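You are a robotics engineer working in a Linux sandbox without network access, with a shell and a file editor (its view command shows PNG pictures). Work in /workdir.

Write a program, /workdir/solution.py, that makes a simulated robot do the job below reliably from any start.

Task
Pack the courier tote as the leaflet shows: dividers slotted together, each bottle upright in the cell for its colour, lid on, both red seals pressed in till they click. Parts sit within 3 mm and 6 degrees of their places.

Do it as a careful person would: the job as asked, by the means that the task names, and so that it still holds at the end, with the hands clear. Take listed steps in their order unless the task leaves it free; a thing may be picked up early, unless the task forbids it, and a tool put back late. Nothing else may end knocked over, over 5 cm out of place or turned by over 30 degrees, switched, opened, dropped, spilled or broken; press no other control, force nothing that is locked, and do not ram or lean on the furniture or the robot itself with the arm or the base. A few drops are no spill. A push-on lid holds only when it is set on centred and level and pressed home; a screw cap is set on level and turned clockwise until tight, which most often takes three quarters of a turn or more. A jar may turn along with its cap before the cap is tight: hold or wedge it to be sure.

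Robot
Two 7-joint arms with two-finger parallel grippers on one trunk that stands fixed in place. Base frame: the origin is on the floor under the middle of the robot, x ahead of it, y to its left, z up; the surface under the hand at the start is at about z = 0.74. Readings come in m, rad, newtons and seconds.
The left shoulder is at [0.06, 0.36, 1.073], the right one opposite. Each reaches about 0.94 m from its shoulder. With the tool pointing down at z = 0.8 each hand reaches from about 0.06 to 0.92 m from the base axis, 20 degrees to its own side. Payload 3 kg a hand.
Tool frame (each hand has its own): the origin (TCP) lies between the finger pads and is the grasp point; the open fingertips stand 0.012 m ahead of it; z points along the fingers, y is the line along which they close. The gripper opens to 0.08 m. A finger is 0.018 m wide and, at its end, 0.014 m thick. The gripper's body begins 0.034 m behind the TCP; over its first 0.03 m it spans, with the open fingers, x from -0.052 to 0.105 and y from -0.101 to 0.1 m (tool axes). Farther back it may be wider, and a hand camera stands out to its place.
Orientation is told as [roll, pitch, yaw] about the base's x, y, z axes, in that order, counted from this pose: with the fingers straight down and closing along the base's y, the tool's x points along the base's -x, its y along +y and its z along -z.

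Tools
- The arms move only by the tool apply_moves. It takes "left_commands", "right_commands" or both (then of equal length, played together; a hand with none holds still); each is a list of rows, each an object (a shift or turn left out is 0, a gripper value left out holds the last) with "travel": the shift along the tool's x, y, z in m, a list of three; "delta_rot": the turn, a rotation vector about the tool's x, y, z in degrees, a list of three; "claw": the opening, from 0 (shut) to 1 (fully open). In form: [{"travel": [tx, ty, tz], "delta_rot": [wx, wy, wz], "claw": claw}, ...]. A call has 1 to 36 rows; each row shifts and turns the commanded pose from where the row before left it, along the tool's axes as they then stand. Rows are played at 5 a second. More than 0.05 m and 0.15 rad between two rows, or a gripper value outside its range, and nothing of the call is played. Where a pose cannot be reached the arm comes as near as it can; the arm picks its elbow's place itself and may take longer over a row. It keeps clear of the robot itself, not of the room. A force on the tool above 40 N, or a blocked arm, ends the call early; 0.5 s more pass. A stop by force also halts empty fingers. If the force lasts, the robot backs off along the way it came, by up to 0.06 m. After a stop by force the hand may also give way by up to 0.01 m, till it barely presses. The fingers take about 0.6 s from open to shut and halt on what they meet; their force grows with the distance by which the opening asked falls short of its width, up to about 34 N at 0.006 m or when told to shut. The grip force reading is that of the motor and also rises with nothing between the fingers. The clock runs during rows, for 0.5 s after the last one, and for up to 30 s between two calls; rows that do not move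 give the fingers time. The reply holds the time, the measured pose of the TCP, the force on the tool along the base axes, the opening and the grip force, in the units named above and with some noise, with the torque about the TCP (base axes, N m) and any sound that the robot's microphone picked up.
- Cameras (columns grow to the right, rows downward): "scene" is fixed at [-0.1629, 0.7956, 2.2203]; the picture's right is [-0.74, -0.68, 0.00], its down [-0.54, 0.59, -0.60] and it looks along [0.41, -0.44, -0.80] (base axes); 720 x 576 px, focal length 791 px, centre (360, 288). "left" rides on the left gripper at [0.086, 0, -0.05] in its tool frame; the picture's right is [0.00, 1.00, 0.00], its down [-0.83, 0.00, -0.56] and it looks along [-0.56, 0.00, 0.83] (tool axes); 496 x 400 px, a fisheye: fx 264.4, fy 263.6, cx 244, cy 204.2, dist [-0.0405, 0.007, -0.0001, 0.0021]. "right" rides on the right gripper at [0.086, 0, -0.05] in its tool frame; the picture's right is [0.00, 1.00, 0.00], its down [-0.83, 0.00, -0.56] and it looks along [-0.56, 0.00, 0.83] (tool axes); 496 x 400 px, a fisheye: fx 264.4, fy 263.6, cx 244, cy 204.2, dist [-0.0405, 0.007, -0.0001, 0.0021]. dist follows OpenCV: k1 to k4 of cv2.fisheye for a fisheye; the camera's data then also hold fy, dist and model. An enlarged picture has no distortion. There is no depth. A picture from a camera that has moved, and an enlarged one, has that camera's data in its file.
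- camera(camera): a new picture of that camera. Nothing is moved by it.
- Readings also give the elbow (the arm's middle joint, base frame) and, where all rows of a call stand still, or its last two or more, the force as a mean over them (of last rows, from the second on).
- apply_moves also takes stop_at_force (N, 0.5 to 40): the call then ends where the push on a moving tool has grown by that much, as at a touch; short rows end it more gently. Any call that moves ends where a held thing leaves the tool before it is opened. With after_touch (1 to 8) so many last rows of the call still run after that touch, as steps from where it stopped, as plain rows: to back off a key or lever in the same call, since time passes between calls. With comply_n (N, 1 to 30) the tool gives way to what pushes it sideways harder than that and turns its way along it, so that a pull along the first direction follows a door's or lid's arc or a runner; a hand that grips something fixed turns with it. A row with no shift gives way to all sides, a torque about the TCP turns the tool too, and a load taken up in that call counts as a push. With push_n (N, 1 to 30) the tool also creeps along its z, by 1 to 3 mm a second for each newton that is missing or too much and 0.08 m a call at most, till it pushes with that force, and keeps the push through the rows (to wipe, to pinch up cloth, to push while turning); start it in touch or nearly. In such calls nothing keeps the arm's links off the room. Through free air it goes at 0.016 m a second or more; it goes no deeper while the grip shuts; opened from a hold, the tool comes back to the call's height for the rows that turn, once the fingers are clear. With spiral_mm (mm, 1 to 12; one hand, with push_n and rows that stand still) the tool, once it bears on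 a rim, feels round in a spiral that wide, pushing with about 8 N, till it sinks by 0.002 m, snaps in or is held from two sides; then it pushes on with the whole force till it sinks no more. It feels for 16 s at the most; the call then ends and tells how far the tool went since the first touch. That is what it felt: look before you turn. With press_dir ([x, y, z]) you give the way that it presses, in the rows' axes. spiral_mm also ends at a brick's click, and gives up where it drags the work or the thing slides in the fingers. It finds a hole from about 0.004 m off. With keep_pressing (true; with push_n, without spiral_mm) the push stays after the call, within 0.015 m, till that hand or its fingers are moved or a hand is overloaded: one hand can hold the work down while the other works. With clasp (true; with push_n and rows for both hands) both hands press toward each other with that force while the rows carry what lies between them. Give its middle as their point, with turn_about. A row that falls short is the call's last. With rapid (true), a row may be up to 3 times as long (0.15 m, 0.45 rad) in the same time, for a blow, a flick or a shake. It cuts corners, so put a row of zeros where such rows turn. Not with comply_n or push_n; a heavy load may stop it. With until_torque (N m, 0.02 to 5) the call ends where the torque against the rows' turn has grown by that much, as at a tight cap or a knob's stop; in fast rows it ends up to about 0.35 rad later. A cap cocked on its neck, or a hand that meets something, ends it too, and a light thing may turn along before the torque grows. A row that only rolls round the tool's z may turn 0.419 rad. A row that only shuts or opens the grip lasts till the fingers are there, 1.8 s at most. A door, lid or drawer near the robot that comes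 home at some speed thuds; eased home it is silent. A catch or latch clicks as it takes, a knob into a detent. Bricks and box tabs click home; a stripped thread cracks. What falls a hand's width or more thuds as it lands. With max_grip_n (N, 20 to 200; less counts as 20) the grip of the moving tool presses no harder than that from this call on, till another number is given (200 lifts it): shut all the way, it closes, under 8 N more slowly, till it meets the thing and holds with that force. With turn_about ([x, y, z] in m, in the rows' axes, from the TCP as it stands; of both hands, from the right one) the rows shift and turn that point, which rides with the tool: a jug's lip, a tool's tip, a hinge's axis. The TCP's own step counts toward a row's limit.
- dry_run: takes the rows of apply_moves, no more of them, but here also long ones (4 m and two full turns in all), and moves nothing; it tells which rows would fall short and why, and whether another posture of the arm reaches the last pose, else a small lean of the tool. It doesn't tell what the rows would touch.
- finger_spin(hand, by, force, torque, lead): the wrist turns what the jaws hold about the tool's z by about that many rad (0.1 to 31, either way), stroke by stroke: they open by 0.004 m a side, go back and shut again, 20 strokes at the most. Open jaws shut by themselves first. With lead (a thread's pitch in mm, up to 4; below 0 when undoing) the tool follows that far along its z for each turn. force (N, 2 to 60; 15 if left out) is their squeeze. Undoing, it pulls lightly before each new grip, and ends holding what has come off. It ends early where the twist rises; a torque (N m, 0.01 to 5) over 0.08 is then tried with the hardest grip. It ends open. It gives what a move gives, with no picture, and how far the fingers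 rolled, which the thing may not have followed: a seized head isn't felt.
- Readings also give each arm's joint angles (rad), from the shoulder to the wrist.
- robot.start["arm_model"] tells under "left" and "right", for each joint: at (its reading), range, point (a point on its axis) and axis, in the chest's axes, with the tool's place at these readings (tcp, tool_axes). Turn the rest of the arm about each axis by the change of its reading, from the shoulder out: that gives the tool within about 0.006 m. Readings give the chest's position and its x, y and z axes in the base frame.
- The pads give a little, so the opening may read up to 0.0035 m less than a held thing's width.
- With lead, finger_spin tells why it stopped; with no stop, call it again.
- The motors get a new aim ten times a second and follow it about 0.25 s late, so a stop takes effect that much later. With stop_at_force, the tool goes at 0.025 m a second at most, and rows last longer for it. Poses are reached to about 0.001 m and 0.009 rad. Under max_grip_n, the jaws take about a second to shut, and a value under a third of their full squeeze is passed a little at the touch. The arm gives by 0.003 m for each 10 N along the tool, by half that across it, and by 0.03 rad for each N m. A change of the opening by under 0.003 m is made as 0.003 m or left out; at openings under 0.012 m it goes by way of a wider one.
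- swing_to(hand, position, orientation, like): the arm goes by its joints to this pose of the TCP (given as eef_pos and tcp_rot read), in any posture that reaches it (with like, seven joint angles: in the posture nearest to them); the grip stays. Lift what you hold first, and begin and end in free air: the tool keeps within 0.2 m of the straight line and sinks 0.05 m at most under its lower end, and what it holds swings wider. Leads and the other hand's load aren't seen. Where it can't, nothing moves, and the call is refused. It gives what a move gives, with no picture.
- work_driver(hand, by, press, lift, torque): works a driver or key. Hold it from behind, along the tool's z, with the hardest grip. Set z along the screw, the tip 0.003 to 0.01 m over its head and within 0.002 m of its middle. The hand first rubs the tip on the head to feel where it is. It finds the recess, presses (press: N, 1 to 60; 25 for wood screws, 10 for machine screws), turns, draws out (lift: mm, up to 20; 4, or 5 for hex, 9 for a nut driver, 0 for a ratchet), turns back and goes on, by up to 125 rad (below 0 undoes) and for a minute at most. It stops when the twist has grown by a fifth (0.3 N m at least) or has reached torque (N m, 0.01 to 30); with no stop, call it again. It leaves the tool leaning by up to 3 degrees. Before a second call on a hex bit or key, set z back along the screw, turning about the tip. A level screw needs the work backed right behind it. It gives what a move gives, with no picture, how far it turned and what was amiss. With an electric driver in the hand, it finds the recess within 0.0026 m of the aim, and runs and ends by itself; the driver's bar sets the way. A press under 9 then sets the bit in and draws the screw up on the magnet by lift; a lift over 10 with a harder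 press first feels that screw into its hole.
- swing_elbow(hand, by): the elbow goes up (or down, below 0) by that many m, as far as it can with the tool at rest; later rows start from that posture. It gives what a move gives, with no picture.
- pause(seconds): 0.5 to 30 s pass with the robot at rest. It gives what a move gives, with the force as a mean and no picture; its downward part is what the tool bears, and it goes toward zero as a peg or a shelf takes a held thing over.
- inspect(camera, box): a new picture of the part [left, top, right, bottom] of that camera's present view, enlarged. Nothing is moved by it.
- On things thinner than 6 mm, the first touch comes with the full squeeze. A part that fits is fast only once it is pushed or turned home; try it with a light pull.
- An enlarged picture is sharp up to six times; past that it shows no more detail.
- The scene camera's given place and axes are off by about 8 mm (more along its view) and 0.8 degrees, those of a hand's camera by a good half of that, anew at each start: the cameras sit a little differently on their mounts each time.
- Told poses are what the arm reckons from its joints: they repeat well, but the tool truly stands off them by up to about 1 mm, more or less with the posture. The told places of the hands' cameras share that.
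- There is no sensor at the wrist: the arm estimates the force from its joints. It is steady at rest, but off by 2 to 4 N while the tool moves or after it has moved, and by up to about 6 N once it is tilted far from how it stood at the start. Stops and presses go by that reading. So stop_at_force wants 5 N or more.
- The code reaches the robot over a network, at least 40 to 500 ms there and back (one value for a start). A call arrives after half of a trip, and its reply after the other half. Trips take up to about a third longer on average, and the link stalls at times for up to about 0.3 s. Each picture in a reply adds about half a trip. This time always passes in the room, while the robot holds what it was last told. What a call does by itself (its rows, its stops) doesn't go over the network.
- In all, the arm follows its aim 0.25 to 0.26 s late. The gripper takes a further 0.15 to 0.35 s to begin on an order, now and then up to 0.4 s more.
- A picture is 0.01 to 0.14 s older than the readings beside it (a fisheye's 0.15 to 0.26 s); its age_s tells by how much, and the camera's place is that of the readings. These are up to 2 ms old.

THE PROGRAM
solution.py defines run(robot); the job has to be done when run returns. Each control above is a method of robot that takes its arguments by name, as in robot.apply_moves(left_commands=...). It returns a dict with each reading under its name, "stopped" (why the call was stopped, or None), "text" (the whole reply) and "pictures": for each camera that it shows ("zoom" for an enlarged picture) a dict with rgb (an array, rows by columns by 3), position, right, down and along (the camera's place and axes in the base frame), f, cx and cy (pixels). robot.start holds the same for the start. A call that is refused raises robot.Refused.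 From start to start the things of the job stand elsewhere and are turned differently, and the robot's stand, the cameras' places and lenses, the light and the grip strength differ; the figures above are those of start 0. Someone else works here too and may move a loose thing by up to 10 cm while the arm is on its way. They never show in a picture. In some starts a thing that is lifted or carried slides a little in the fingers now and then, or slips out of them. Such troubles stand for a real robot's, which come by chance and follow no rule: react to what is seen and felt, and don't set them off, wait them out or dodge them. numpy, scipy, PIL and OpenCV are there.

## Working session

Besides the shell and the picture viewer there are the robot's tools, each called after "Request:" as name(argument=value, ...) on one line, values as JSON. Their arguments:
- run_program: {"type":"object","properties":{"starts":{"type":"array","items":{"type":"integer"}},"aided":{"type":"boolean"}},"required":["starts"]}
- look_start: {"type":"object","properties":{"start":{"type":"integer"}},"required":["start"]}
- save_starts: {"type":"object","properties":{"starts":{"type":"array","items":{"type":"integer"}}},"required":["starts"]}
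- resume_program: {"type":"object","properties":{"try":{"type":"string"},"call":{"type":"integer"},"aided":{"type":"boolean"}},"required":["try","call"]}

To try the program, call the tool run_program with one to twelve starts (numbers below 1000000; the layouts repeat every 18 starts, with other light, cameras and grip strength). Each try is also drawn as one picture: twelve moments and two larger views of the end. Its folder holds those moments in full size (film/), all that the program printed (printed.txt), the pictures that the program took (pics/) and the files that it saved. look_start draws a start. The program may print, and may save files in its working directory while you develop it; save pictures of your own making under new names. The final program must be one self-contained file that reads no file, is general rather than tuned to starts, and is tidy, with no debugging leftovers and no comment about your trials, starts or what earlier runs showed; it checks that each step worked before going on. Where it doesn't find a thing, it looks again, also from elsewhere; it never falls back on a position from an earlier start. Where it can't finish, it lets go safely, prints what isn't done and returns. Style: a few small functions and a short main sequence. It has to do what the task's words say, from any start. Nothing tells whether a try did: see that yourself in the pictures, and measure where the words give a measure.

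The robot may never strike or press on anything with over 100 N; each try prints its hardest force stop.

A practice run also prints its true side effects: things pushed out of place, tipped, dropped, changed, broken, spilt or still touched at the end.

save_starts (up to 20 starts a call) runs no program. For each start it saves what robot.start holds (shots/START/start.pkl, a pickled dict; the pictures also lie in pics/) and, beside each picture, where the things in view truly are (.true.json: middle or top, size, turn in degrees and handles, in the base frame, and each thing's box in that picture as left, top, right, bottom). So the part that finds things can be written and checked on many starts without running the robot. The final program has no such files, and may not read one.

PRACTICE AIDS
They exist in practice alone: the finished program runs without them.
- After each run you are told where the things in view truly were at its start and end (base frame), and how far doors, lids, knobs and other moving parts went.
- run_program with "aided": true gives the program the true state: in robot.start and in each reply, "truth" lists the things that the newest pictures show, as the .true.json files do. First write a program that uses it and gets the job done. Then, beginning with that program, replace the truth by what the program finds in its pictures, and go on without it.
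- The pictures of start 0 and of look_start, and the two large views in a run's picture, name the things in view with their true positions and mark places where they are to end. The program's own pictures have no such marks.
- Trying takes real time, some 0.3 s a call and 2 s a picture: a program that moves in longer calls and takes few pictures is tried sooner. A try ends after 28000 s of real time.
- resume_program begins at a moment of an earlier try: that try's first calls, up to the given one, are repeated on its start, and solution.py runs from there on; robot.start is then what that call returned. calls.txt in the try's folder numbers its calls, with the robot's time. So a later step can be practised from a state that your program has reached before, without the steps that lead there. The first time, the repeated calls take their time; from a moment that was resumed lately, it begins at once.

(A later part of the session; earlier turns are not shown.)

View /workdir/v/m0.png

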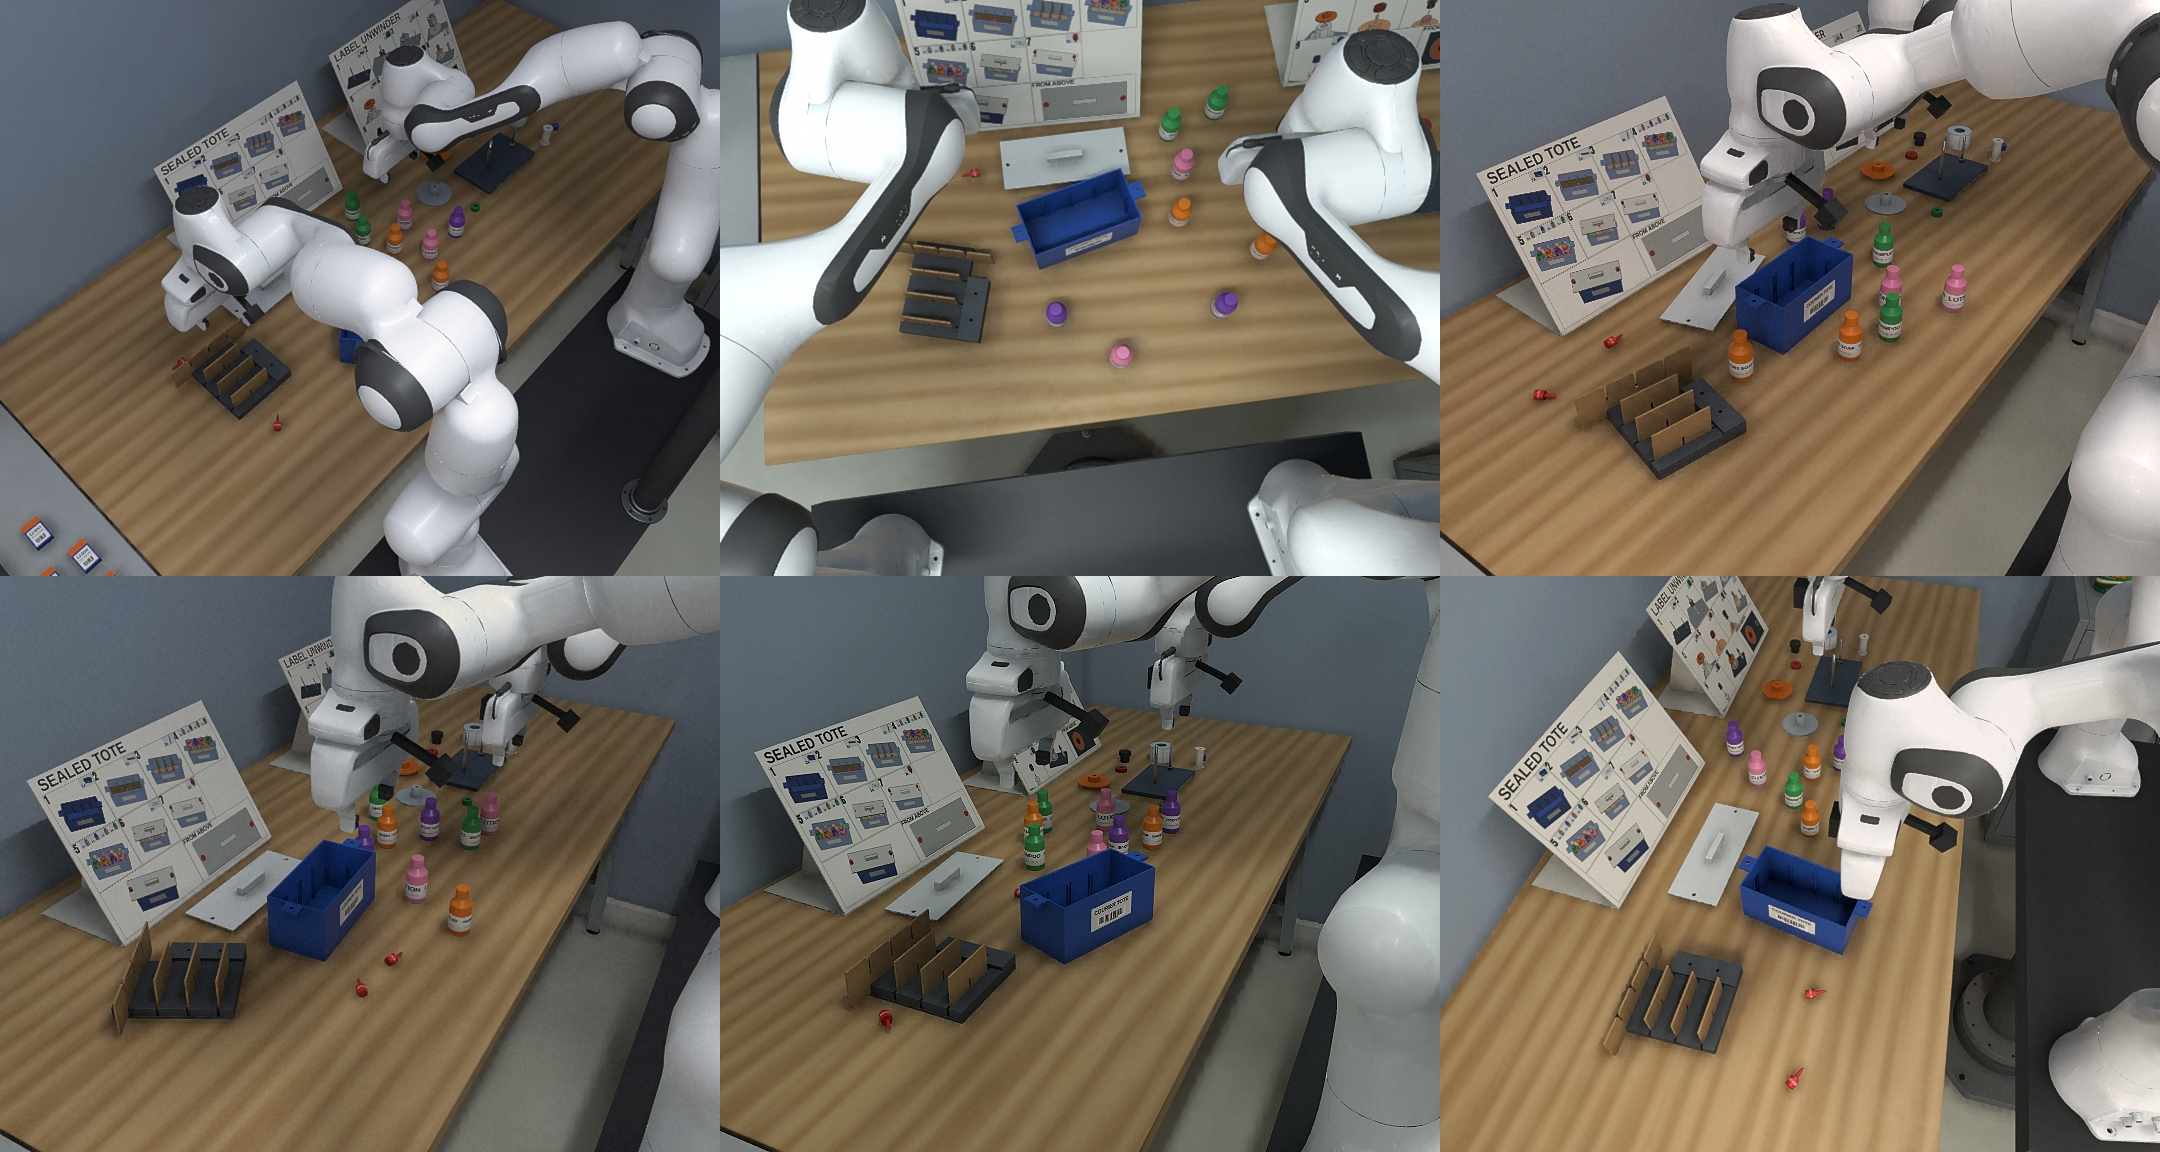

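View /workdir/v/m1.png

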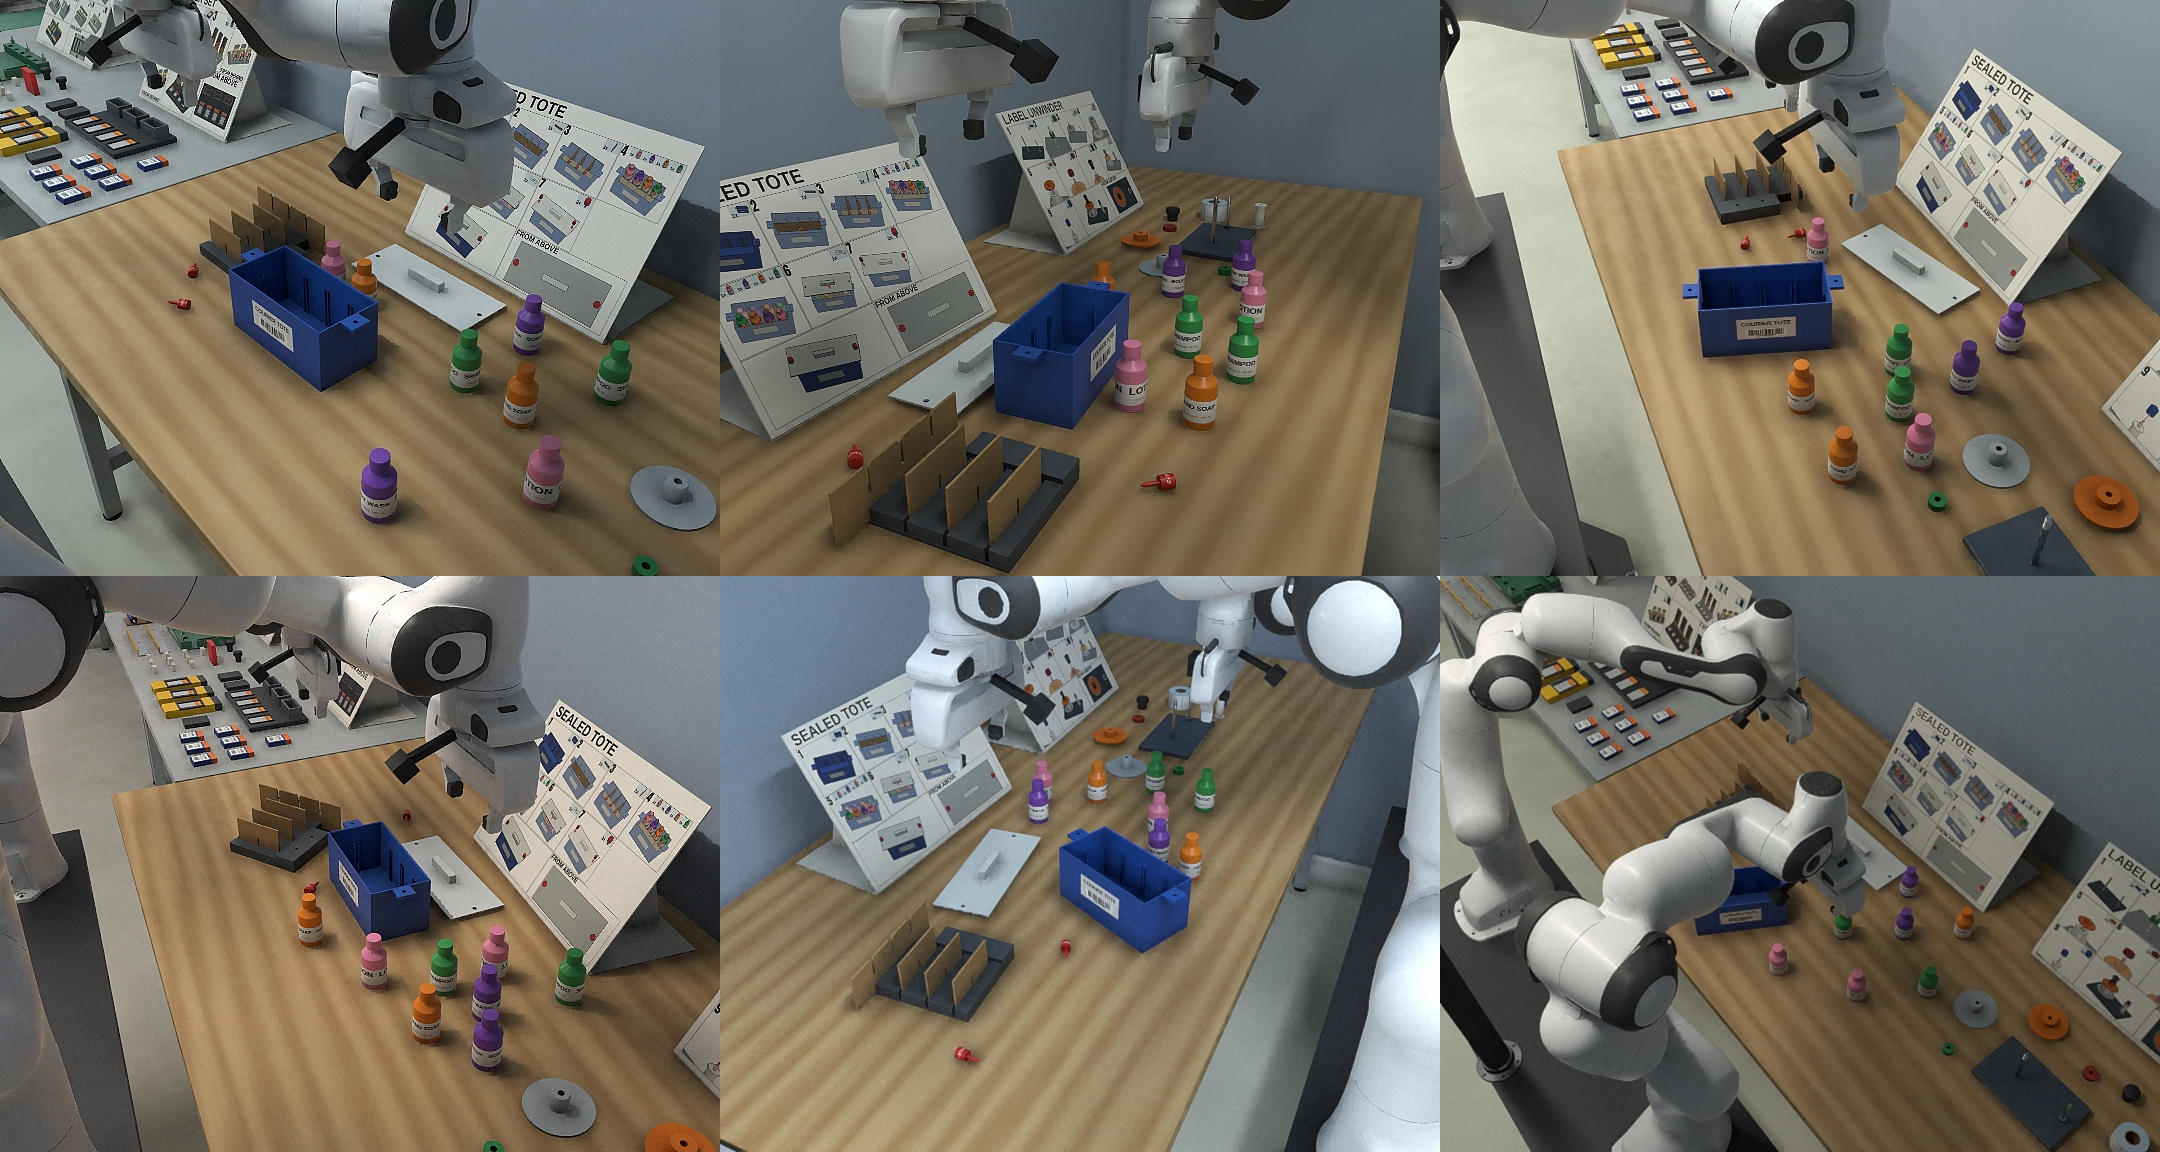

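View /workdir/v/m2.png

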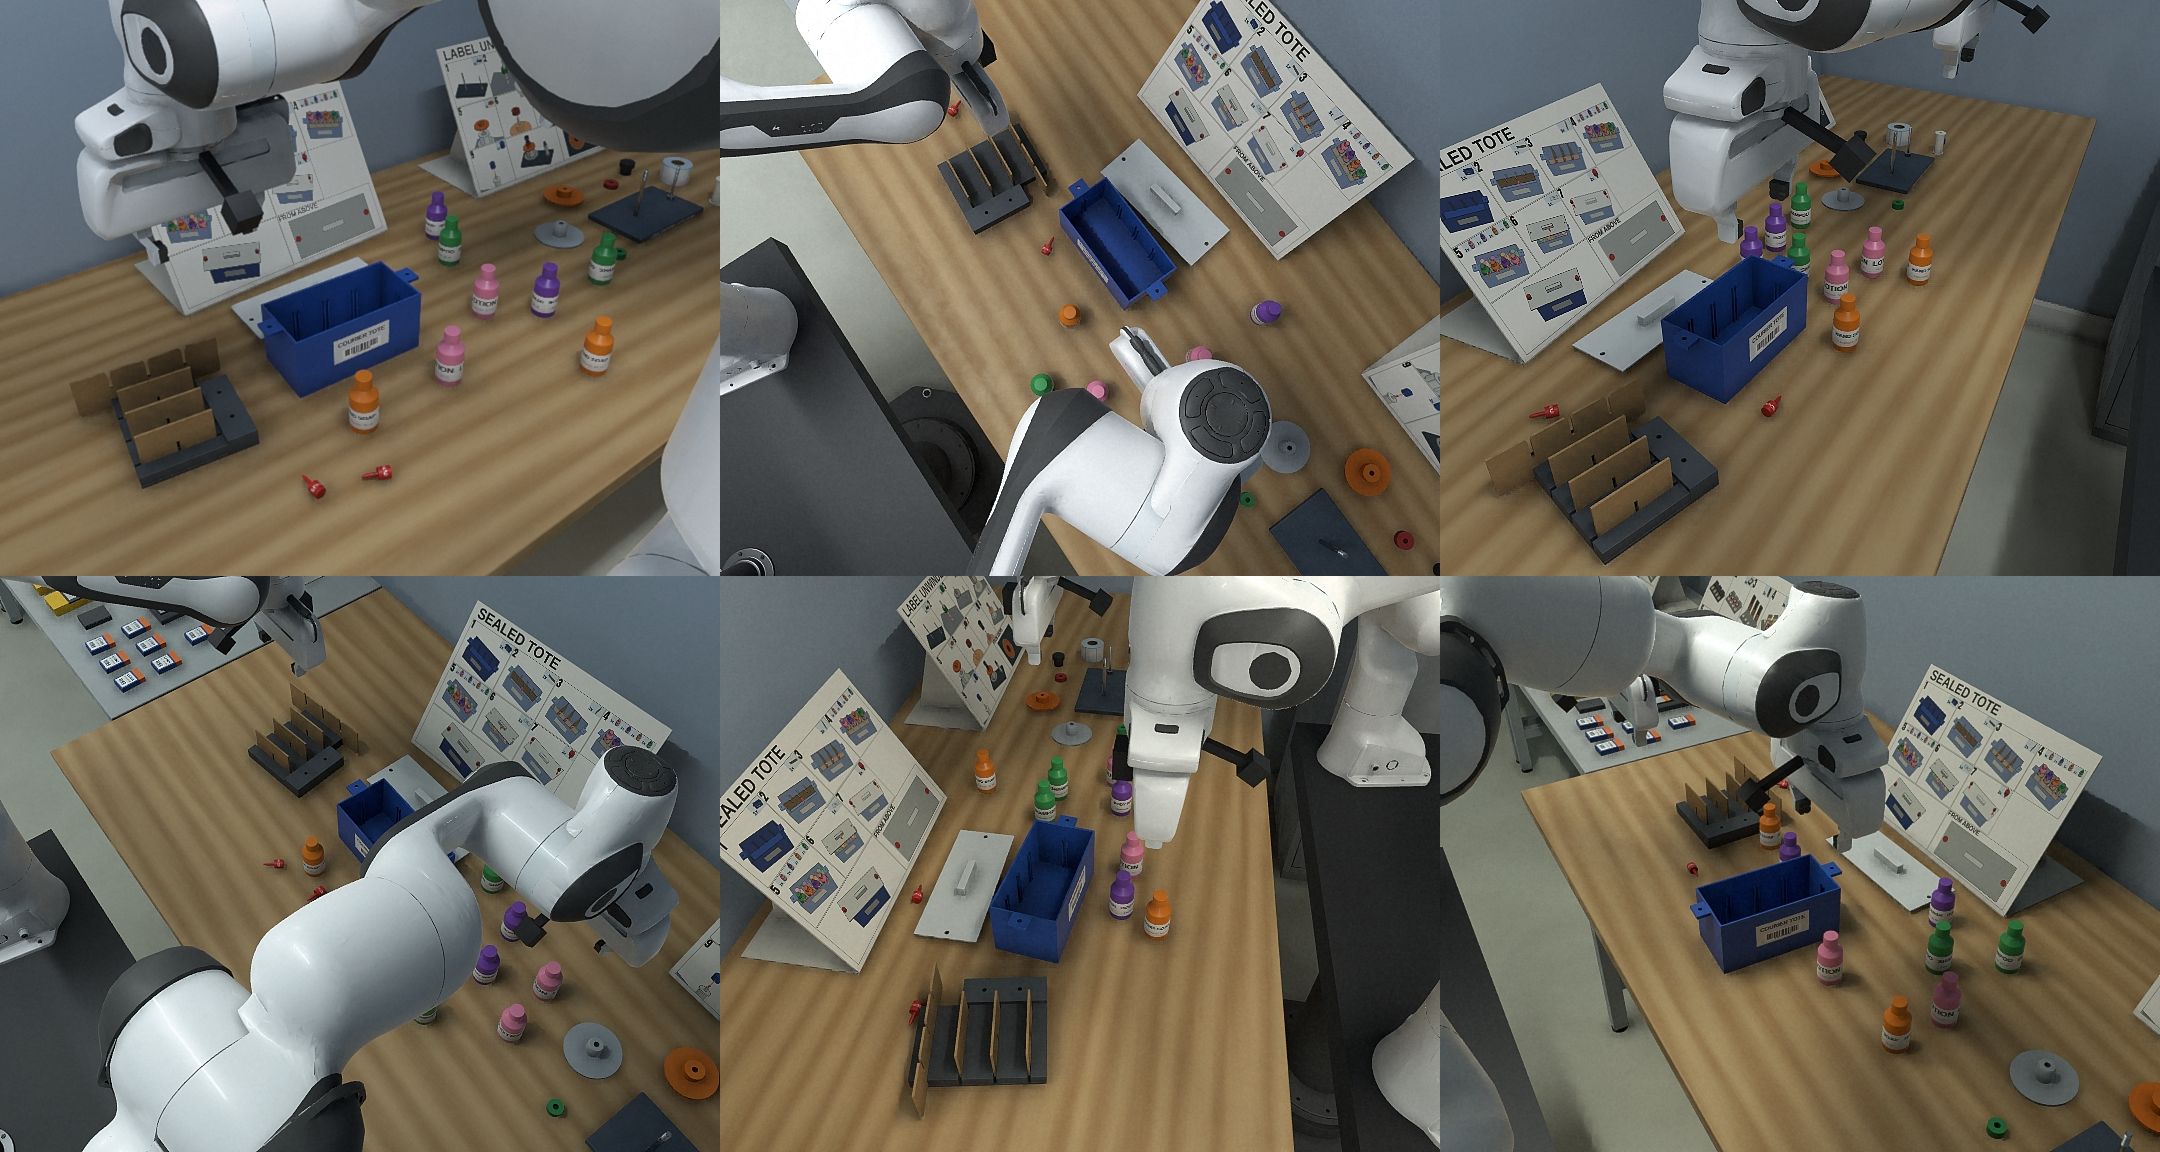

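```bash
cd /workdir; cat > lib0.py <<'E'
import numpy as np, cv2, time
from scipy.spatial.transform import Rotation as Rot
R0=np.diag([-1.,1,-1])
def pose(r,h): return np.array(r[h+'_eef_pos']), Rot.from_euler('xyz',r[h+'_tcp_rot']).as_matrix()@R0
def ori(yaw=0,pitch=0,roll=0): return Rot.from_euler('xyz',np.radians([roll,pitch,yaw])).as_matrix()@R0
class B:
    def __init__(s,robot): s.robot=robot; s.r=robot.start
    def rows(s,h,p,R,step=0.04,claw=None,cur=None):
        p0,Q=cur or pose(s.r,h); p=np.array(p,float)
        rv=Rot.from_matrix(Q.T@R).as_rotvec()
        n=int(max(1,np.ceil(np.linalg.norm(p-p0)/step),np.ceil(np.linalg.norm(rv)/0.14)))
        rows=[]
        for i in range(n):
            row={'travel':(Q.T@(p-p0)/n).tolist(),'delta_rot':np.degrees(rv/n).tolist()}
            if claw is not None: row['claw']=claw
            rows.append(row); Q=Q@Rot.from_rotvec(rv/n).as_matrix()
        return rows
    def go(s,h,p,R,step=0.04,claw=None,**kw):
        rows=s.rows(h,p,R,step,claw)
        while rows:
            s.r=s.robot.apply_moves(**{h+'_commands':rows[:36]},**kw); rows=rows[36:]
        q,Q=pose(s.r,h)
        print(h,'t',s.r['time_s'],'err',np.round((q-p)*1000,1),np.round(np.degrees(Rot.from_matrix(Q@R.T).as_rotvec()),2),s.r['stopped'],s.r[h+'_wrist_force'],s.r[h+'_gripper_width'],list(s.r.get('pictures',{})))
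        return s.r
E
cat lib0.py > solution.py; cat >> solution.py <<'E'
def run(robot):
    b=B(robot)
    r=b.go('right',[0.5,-0.45,1.05],ori(0))
    print(r['text']); print(r.keys())
    r=b.go('left',[0.70,0.02,1.05],ori(0,-20))
    for box in ([124,100,364,300],[164,140,324,270]):
        z=robot.inspect(camera='left',box=box); print({k:(v if k!='rgb' else v.shape) for k,v in z['pictures']['zoom'].items()}); print(z['text'])
    r=b.go('left',[0.68,0.0,0.98],ori(0,15))
    z=robot.inspect(camera='left',box=[124,100,364,300])
    r=b.go('left',[0.68,0.27,0.93],ori(0,15))
    z=robot.inspect(camera='left',box=[124,100,364,300])
    z=robot.camera(camera='left'); print(z['text'])
    z=robot.inspect(camera='scene',box=[0,80,360,368])
    z=robot.inspect(camera='scene',box=[380,440,500,536])
    z=robot.inspect(camera='scene',box=[100,380,380,576])
    print(robot.dry_run(left_commands=[{'travel':[-0.5,0,0]}]))
E
```

```text
(no output)
```

Request:
run_program(starts=[7], aided=true)

```text
start 7: the program ran to its end; ended at 11 s after 13 calls; force stops 0; side effects: none; picture: runs/003_start7/film.png
truly, at the start (base frame, m): courier tote middle [0.628, 0.002, 0.789], turned -86.0 degrees; long divider middle [0.675, 0.276, 0.775], turned -89.0 degrees; short divider middle [0.543, 0.273, 0.775], turned -89.0 degrees; short divider middle [0.587, 0.274, 0.775], turned -89.0 degrees; short divider middle [0.631, 0.275, 0.775], turned -89.0 degrees; green bottle middle [0.512, -0.15, 0.783], turned 91.0 degrees; green bottle middle [0.425, -0.113, 0.783], turned -95.0 degrees; orange bottle middle [0.678, -0.222, 0.783], turned -83.0 degrees; orange bottle middle [0.442, 0.018, 0.783], turned 90.0 degrees; purple bottle middle [0.603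, -0.35, 0.783], turned 177.0 degrees; purple bottle middle [0.504, -0.433, 0.783], turned -103.0 degrees; pink bottle middle [0.453, -0.289, 0.783], turned -106.0 degrees; pink bottle middle [0.531, 0.018, 0.783], turned 3.0 degrees; tote lid middle [0.755, 0.02, 0.753], turned -90.0 degrees; red seal middle [0.757, 0.257, 0.748], turned 134.0 degrees; red seal middle [0.444, 0.158, 0.748], turned -140.0 degrees
truly, at the end (base frame, m): courier tote middle [0.628, 0.002, 0.789], turned -86.0 degrees; long divider middle [0.675, 0.276, 0.775], turned -89.0 degrees; short divider middle [0.543, 0.273, 0.775], turned -89.0 degrees; short divider middle [0.587, 0.274, 0.775], turned -89.0 degrees; short divider middle [0.631, 0.275, 0.775], turned -89.0 degrees; green bottle middle [0.512, -0.15, 0.783], turned 91.0 degrees; green bottle middle [0.425, -0.113, 0.783], turned -95.0 degrees; orange bottle middle [0.678, -0.222, 0.783], turned -83.0 degrees; orange bottle middle [0.442, 0.018, 0.783], turned 90.0 degrees; purple bottle middle [0.603, -0.35, 0.783], turned 177.0 degrees; purple bottle middle [0.504, -0.433, 0.783], turned -103.0 degrees; pink bottle middle [0.453, -0.289, 0.783], turned -106.0 degrees; pink bottle middle [0.531, 0.018, 0.783], turned 3.0 degrees; tote lid middle [0.755, 0.02, 0.753], turned -90.0 degrees; red seal middle [0.757, 0.257, 0.748], turned 134.0 degrees; red seal middle [0.444, 0.158, 0.748], turned -140.0 degrees
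last pose from here)', 'left hand would fall short': 'row 1 (row 1: the arm is stretched; short by 0.372 m and 0.0 rad; no clear posture reaches the last pose from here)', 'truth': [{'name': 'courier tote', 'centre': [0.628, 0.002, 0.789], 'size': [0.248, 0.102, 0.098], 'yaw': -86.0, 'tilt': 0, 'foot_top_z': [0.74, 0.838]}, {'name': 'long divider', 'centre': [0.675, 0.276, 0.775], 'size': [0.194, 0.003, 0.06], 'yaw': -89.0, 'tilt': 0, 'foot_top_z': [0.745, 0.805]}, {'name': 'short divider', 'centre': [0.543, 0.273, 0.775], 'size': [0.094, 0.003, 0.06], 'yaw': -89.0, 'tilt': 0, 'foot_top_z': [0.745, 0.805]}, {'name': 'short divider', 'centre': [0.587, 0.274, 0.775], 'size': [0.094, 0.003, 0.06], 'yaw': -89.0, 'tilt': 0, 'foot_top_z': [0.745, 0.805]}, {'name': 'short divider', 'centre': [0.631, 0.275, 0.775], 'size': [0.094, 0.003, 0.06], 'yaw': -89.0, 'tilt': 0, 'foot_top_z': [0.745, 0.805]}, {'name': 'green bottle', 'centre': [0.512, -0.15, 0.783], 'size': [0.038, 0.038, 0.087], 'yaw': 91.0, 'tilt': 0, 'foot_top_z': [0.74, 0.827]}, {'name': 'green bottle', 'centre': [0.425, -0.113, 0.783], 'size': [0.038, 0.038, 0.087], 'yaw': -95.0, 'tilt': 0, 'foot_top_z': [0.74, 0.827]}, {'name': 'orange bottle', 'centre': [0.678, -0.222, 0.783], 'size': [0.038, 0.038, 0.087], 'yaw': -83.0, 'tilt': 0, 'foot_top_z': [0.74, 0.827]}, {'name': 'orange bottle', 'centre': [0.442, 0.018, 0.783], 'size': [0.038, 0.038, 0.087], 'yaw': 90.0, 'tilt': 0, 'foot_top_z': [0.74, 0.827]}, {'name': 'purple bottle', 'centre': [0.603, -0.35, 0.783], 'size': [0.038, 0.038, 0.087], 'yaw': 177.0, 'tilt': 0, 'foot_top_z': [0.74, 0.827]}, {'name': 'purple bottle', 'centre': [0.504, -0.433, 0.783], 'size': [0.038, 0.038, 0.087], 'yaw': -103.0, 'tilt': 0, 'foot_top_z': [0.74, 0.827]}, {'name': 'pink bottle', 'centre':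 [0.453, -0.289, 0.783], 'size': [0.038, 0.038, 0.087], 'yaw': -106.0, 'tilt': 0, 'foot_top_z': [0.74, 0.827]}, {'name': 'pink bottle', 'centre': [0.531, 0.018, 0.783], 'size': [0.038, 0.038, 0.087], 'yaw': 3.0, 'tilt': 0, 'foot_top_z': [0.74, 0.827]}, {'name': 'tote lid', 'centre': [0.755, 0.02, 0.753], 'size': [0.248, 0.102, 0.027], 'yaw': -90.0, 'tilt': 0, 'foot_top_z': [0.74, 0.767]}, {'name': 'red seal', 'centre': [0.757, 0.257, 0.748], 'size': [0.016, 0.016, 0.036], 'yaw': 134.0, 'tilt': 91, 'foot_top_z': [0.74, 0.756]}, {'name': 'red seal', 'centre': [0.444, 0.158, 0.748], 'size': [0.016, 0.016, 0.036], 'yaw': -140.0, 'tilt': 91, 'foot_top_z': [0.74, 0.756]}], 'pictures': {}}
```

```bash
cd /workdir/runs/003_start7; ls . pics film; cat calls.txt | cut -c1-200; cut -c1-600 printed.txt | grep -v '^left_\|^right_\|^chest'
```

```text
.:
calls.txt
film
film.png
pics
printed.txt
solution.py

film:
00_0s.png
01_0s.png
02_0s.png
03_7s.png
04_7s.png
05_7s.png
06_7s.png
07_7s.png
08_7s.png
09_11s.png
10_11s.png
11_11s.png

pics:
000_left.json
000_left.png
000_right.json
000_right.png
000_scene.json
000_scene.png
003_zoom.json
003_zoom.png
004_zoom.json
004_zoom.png
007_zoom.json
007_zoom.png
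009_zoom.json
009_zoom.png
010_left.json
010_left.png
011_zoom.json
011_zoom.png
012_zoom.json
012_zoom.png
013_zoom.json
013_zoom.png
1 2.6 s apply_moves
2 4.5 s apply_moves
3 4.7 s inspect
4 5.0 s inspect
5 6.8 s apply_moves
6 7.0 s inspect
7 9.2 s apply_moves
8 9.3 s inspect
9 9.6 s camera
10 9.9 s inspect
11 10.2 s inspect
12 10.5 s inspect
13 10.8 s dry_run
right t 2.6 err [ 0.3 -0.1  0.2] [ 0.   -0.11  0.11] None [-0.7, 0.2, -0.6] 0.0801 []
time_s: 2.6
right joints allow a turn about the tool's z of: [2.269, -4.189]
dict_keys(['stopped', 'text', 'time_s', 'left_eef_pos', 'left_tcp_rot', 'left_wrist_force', 'left_moment', 'left_gripper_width', 'left_gripper_force', 'left_joint angles', 'left_elbow', 'right_eef_pos', 'right_tcp_rot', 'right_wrist_force', 'right_moment', 'right_gripper_width', 'right_gripper_force', 'right_joint angles', 'right_elbow', "right joints allow a turn about the tool's z of", 'chest position', 'chest axes', 'truth', 'pictures'])
left t 4.5 err [ 0.3  0.3 -0.1] [0.11 0.   0.21] None [1.3, 1.1, -0.3] 0.0801 []
{'position': array([0.6022, 0.0191, 1.0669]), 'right': array([-1.2e-03,  1.0e+00,  1.0e-04]), 'down': array([5.842e-01, 7.000e-04, 8.117e-01]), 'along': array([ 0.8117,  0.0011, -0.5842]), 'f': 470.1, 'cx': 247.8, 'cy': 257.6, 'age_s': 0.178, 'rgb': (496, 496, 3)}
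1.78 times; it has an f, cx and cy of its own
{'position': array([0.6023, 0.0196, 1.0672]), 'right': array([-1.5e-03,  1.0e+00, -9.0e-04]), 'down': array([0.5835, 0.0016, 0.8122]), 'along': array([ 8.122e-01,  7.000e-04, -5.835e-01]), 'f': 772.2, 'cx': 247.8, 'cy': 245.3, 'age_s': 0.189, 'rgb': (496, 496, 3)}
2.92 times; it has an f, cx and cy of its own
left t 6.8 err [-1.2 -0.8  0.4] [-0.22  0.07 -0.23] None [1.4, -0.4, 0.8] 0.0801 []
left t 9.2 err [1.1 0.2 0.3] [-0.28  0.07 -0.21] None [0.7, -0.5, 0.4] 0.0801 []
taken
{'stopped': None, 'text': 'left hand would fall short: row 1 (row 1: the arm is stretched; short by 0.372 m and 0.0 rad; no clear posture reaches the last pose from here)', 'left hand would fall short': 'row 1 (row 1: the arm is stretched; short by 0.372 m and 0.0 rad; no clear posture reaches the last pose from here)', 'truth': [{'name': 'courier tote', 'centre': [0.628, 0.002, 0.789], 'size': [0.248, 0.102, 0.098], 'yaw': -86.0, 'tilt': 0, 'foot_top_z': [0.74, 0.838]}, {'name': 'long divider', 'centre': [0.675, 0.276, 0.775], 'size': [0.194, 0.003, 0.06], 'yaw': -89.0, 'tilt': 0, 'foot_top_z
```

View /workdir/runs/003_start7/pics/003_zoom.png

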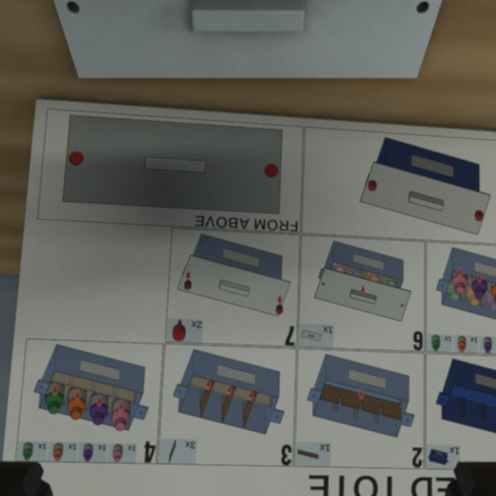

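```bash
cd /workdir; cat > sheet.py <<'E'
import sys
from PIL import Image, ImageDraw
out,cols,sz=sys.argv[1],int(sys.argv[2]),float(sys.argv[3]); fs=sys.argv[4:]
ims=[Image.open(f).convert('RGB') for f in fs]
if sz>10: ims=[i.resize((int(sz),int(i.height*sz/i.width)),Image.LANCZOS) for i in ims]
else: ims=[i.resize((int(i.width*sz),int(i.height*sz)),Image.LANCZOS) for i in ims]
w=max(i.width for i in ims);h=max(i.height for i in ims)
S=Image.new('RGB',(w*cols,h*((len(ims)+cols-1)//cols)))
for k,i in enumerate(ims):
    ImageDraw.Draw(i).text((3,3),fs[k].split('/')[-1],fill=(255,255,0)); S.paste(i,(k%cols*w,k//cols*h))
S.save(out)
E
cd runs/003_start7/pics; python3 /workdir/sheet.py /workdir/v/a.png 3 1 004_zoom.png 007_zoom.png 009_zoom.png 011_zoom.png 012_zoom.png 013_zoom.png
```

```text
(no output)
```

View /workdir/v/a.png

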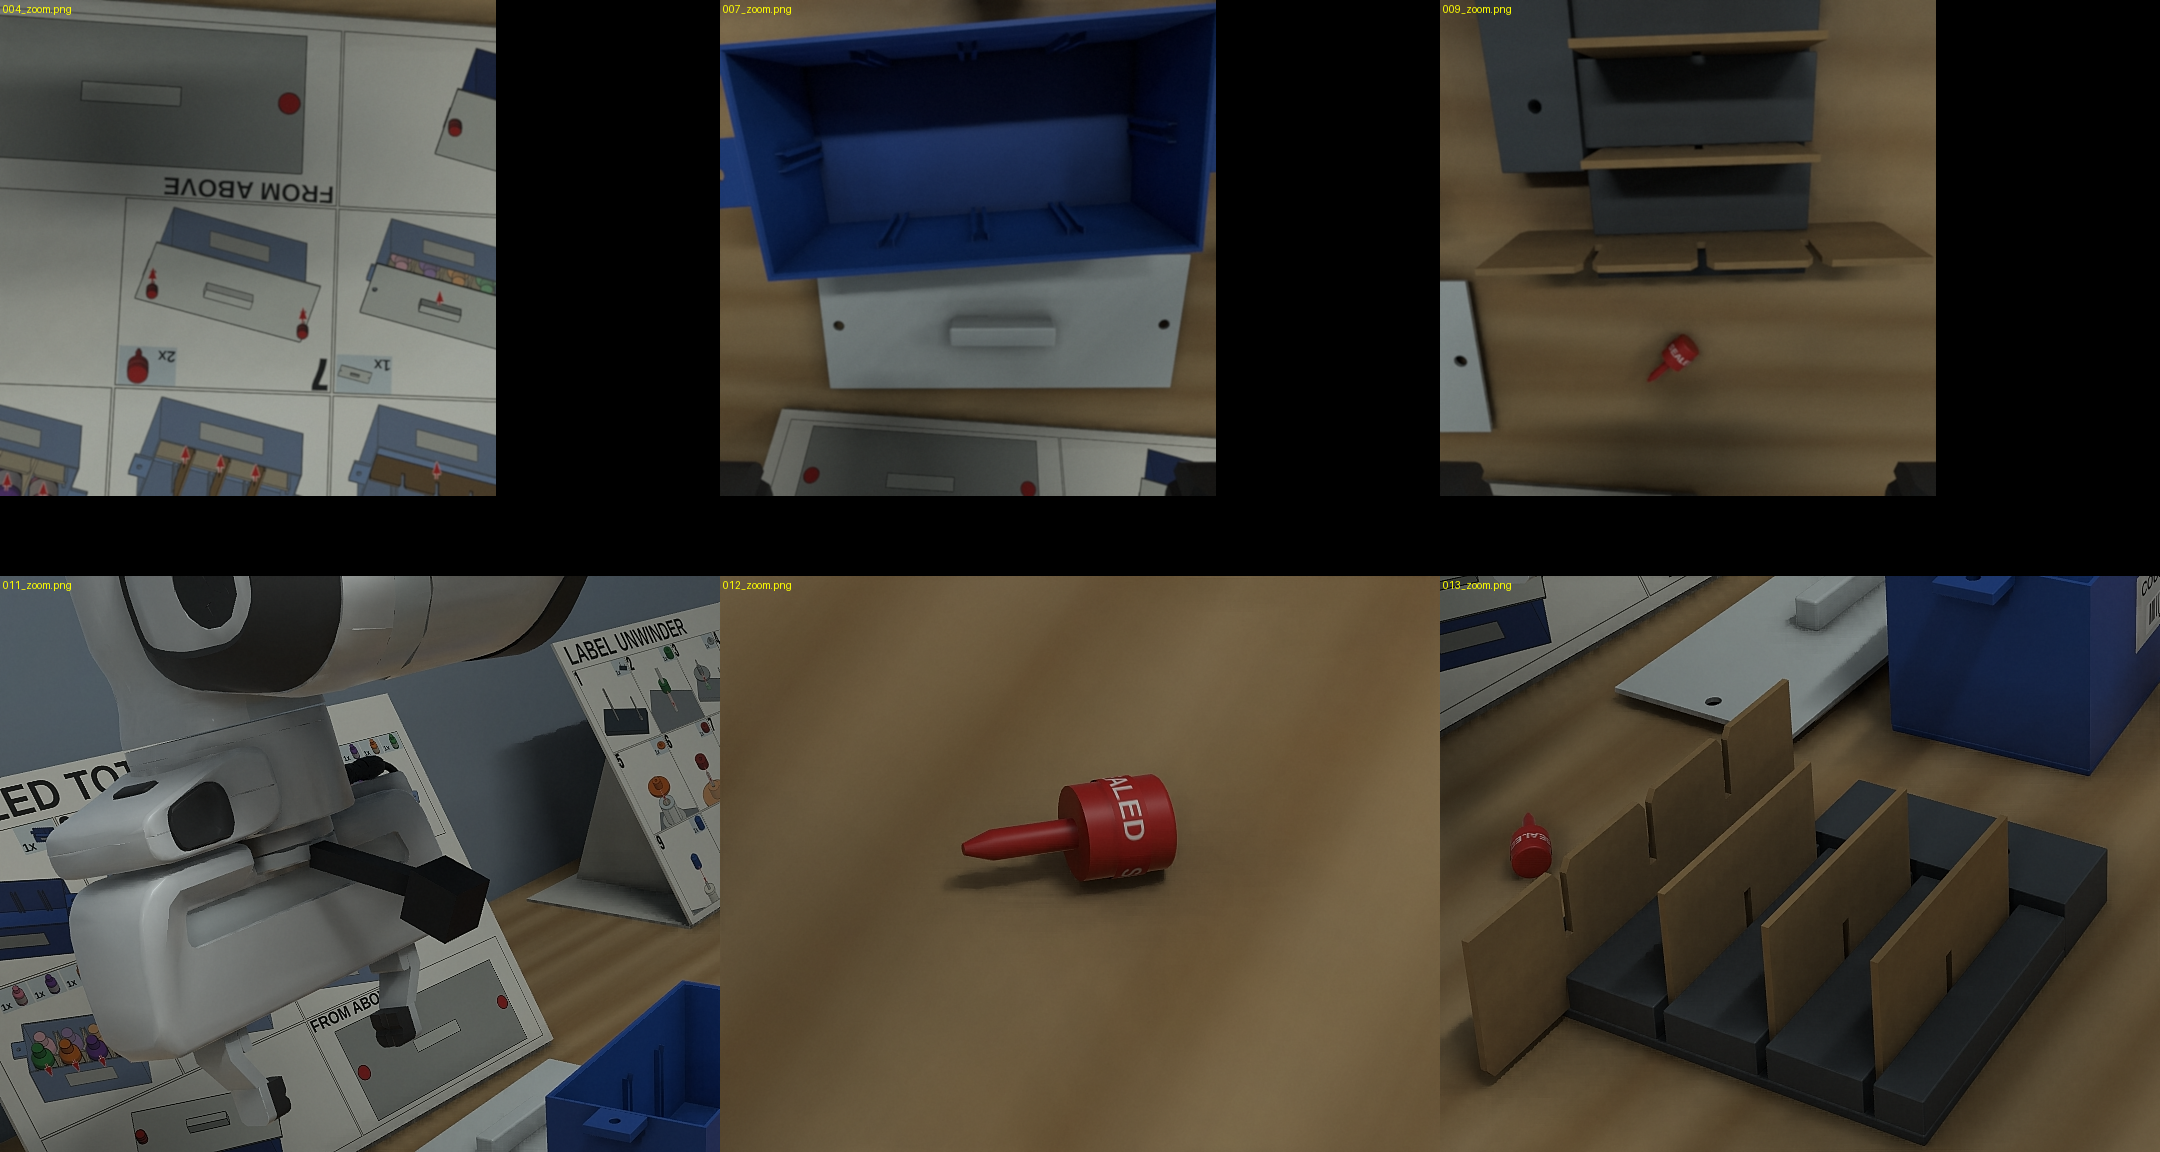

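```bash
cd /workdir; cat >> lib0.py <<'E'
import pickle
LOG=[]
def snap(b,cam,tag,box=None):
    z=b.robot.camera(camera=cam) if box is None else b.robot.inspect(camera=cam,box=[float(v) for v in box])
    pic=list(z['pictures'].values())[0]
    LOG.append(dict(tag=tag,cam=cam,pic=pic,r={k:v for k,v in z.items() if k not in('pictures','truth','text')},prev={k:v for k,v in b.r.items() if k not in('pictures','truth','text')},box=box))
    return pic
def save(): pickle.dump(LOG,open('log.pkl','wb'))
CAMP=np.array([0.086,0,-0.05]); CAMA=np.array([-0.5623,0,0.8270])
def aim(b,h,target,dist,yaw,pitch,roll=0):
    R=ori(yaw,pitch,roll); p=np.array(target)-R@(CAMA*dist+CAMP)
    b.go(h,p,R); b.r=b.robot.pause(seconds=0.6)
E
cat lib0.py > solution.py; cat >> solution.py <<'E'
def run(robot):
    b=B(robot)
    b.go('right',[0.45,-0.5,1.1],ori(0))
    snap(b,'scene','leaf',[0,150,300,450])
    T=[0.628,0.002,0.80]
    for yaw,pitch,d in [(0,34,0.26),(0,10,0.28),(-60,20,0.28),(-90,10,0.28),(60,15,0.28),(90,10,0.28)]:
        aim(b,'left',T,d,yaw,pitch); snap(b,'left','tote_f'); snap(b,'left','tote',[84,44,404,364])
    aim(b,'left',[0.675,0.005,0.80],0.16,0,0); snap(b,'left','rib',[194,154,294,254]); snap(b,'left','rib',[120,100,370,330])
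    aim(b,'left',[0.636,-0.10,0.82],0.16,-60,15); snap(b,'left','tab',[174,134,314,274])
    for yaw,pitch,d in [(0,20,0.26),(-50,10,0.26),(50,10,0.26)]:
        aim(b,'left',[0.745,0.02,0.75],d,yaw,pitch); snap(b,'left','lid',[84,44,404,364])
    for yaw,pitch,d in [(0,34,0.25),(0,0,0.27),(-60,10,0.27),(60,10,0.27),(0,-20,0.3)]:
        aim(b,'left',[0.62,0.275,0.78],d,yaw,pitch); snap(b,'left','rack',[104,64,384,344])
    for yaw,pitch,d in [(-50,34,0.16),(-50,0,0.18),(40,10,0.16)]:
        aim(b,'left',[0.444,0.158,0.748],d,yaw,pitch); snap(b,'left','seal',[194,154,294,254])
    b.go('left',[0.5,0.3,0.95],ori(0))
    for k in range(4):
        r=robot.apply_moves(left_commands=[{}]); print(r['left_eef_pos'],r['left_tcp_rot'])
    for k in range(6):
        r=robot.apply_moves(left_commands=[{'travel':[0.0003,0.0003,0.0003]}]); print(r['left_eef_pos'],r['left_tcp_rot'],r['left_wrist_force'])
    for k in range(6):
        r=robot.apply_moves(left_commands=[{'travel':[-0.0003,-0.0003,-0.0003]}]); print(r['left_eef_pos'],r['left_tcp_rot'],r['left_wrist_force'])
    b.r=r
    for yaw,pitch,d in [(0,-25,0.25),(0,10,0.2)]:
        aim(b,'right',[0.603,-0.35,0.79],d,yaw,pitch); snap(b,'right','bottle',[174,134,314,274])
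    save()
E
```

```text
(no output)
```

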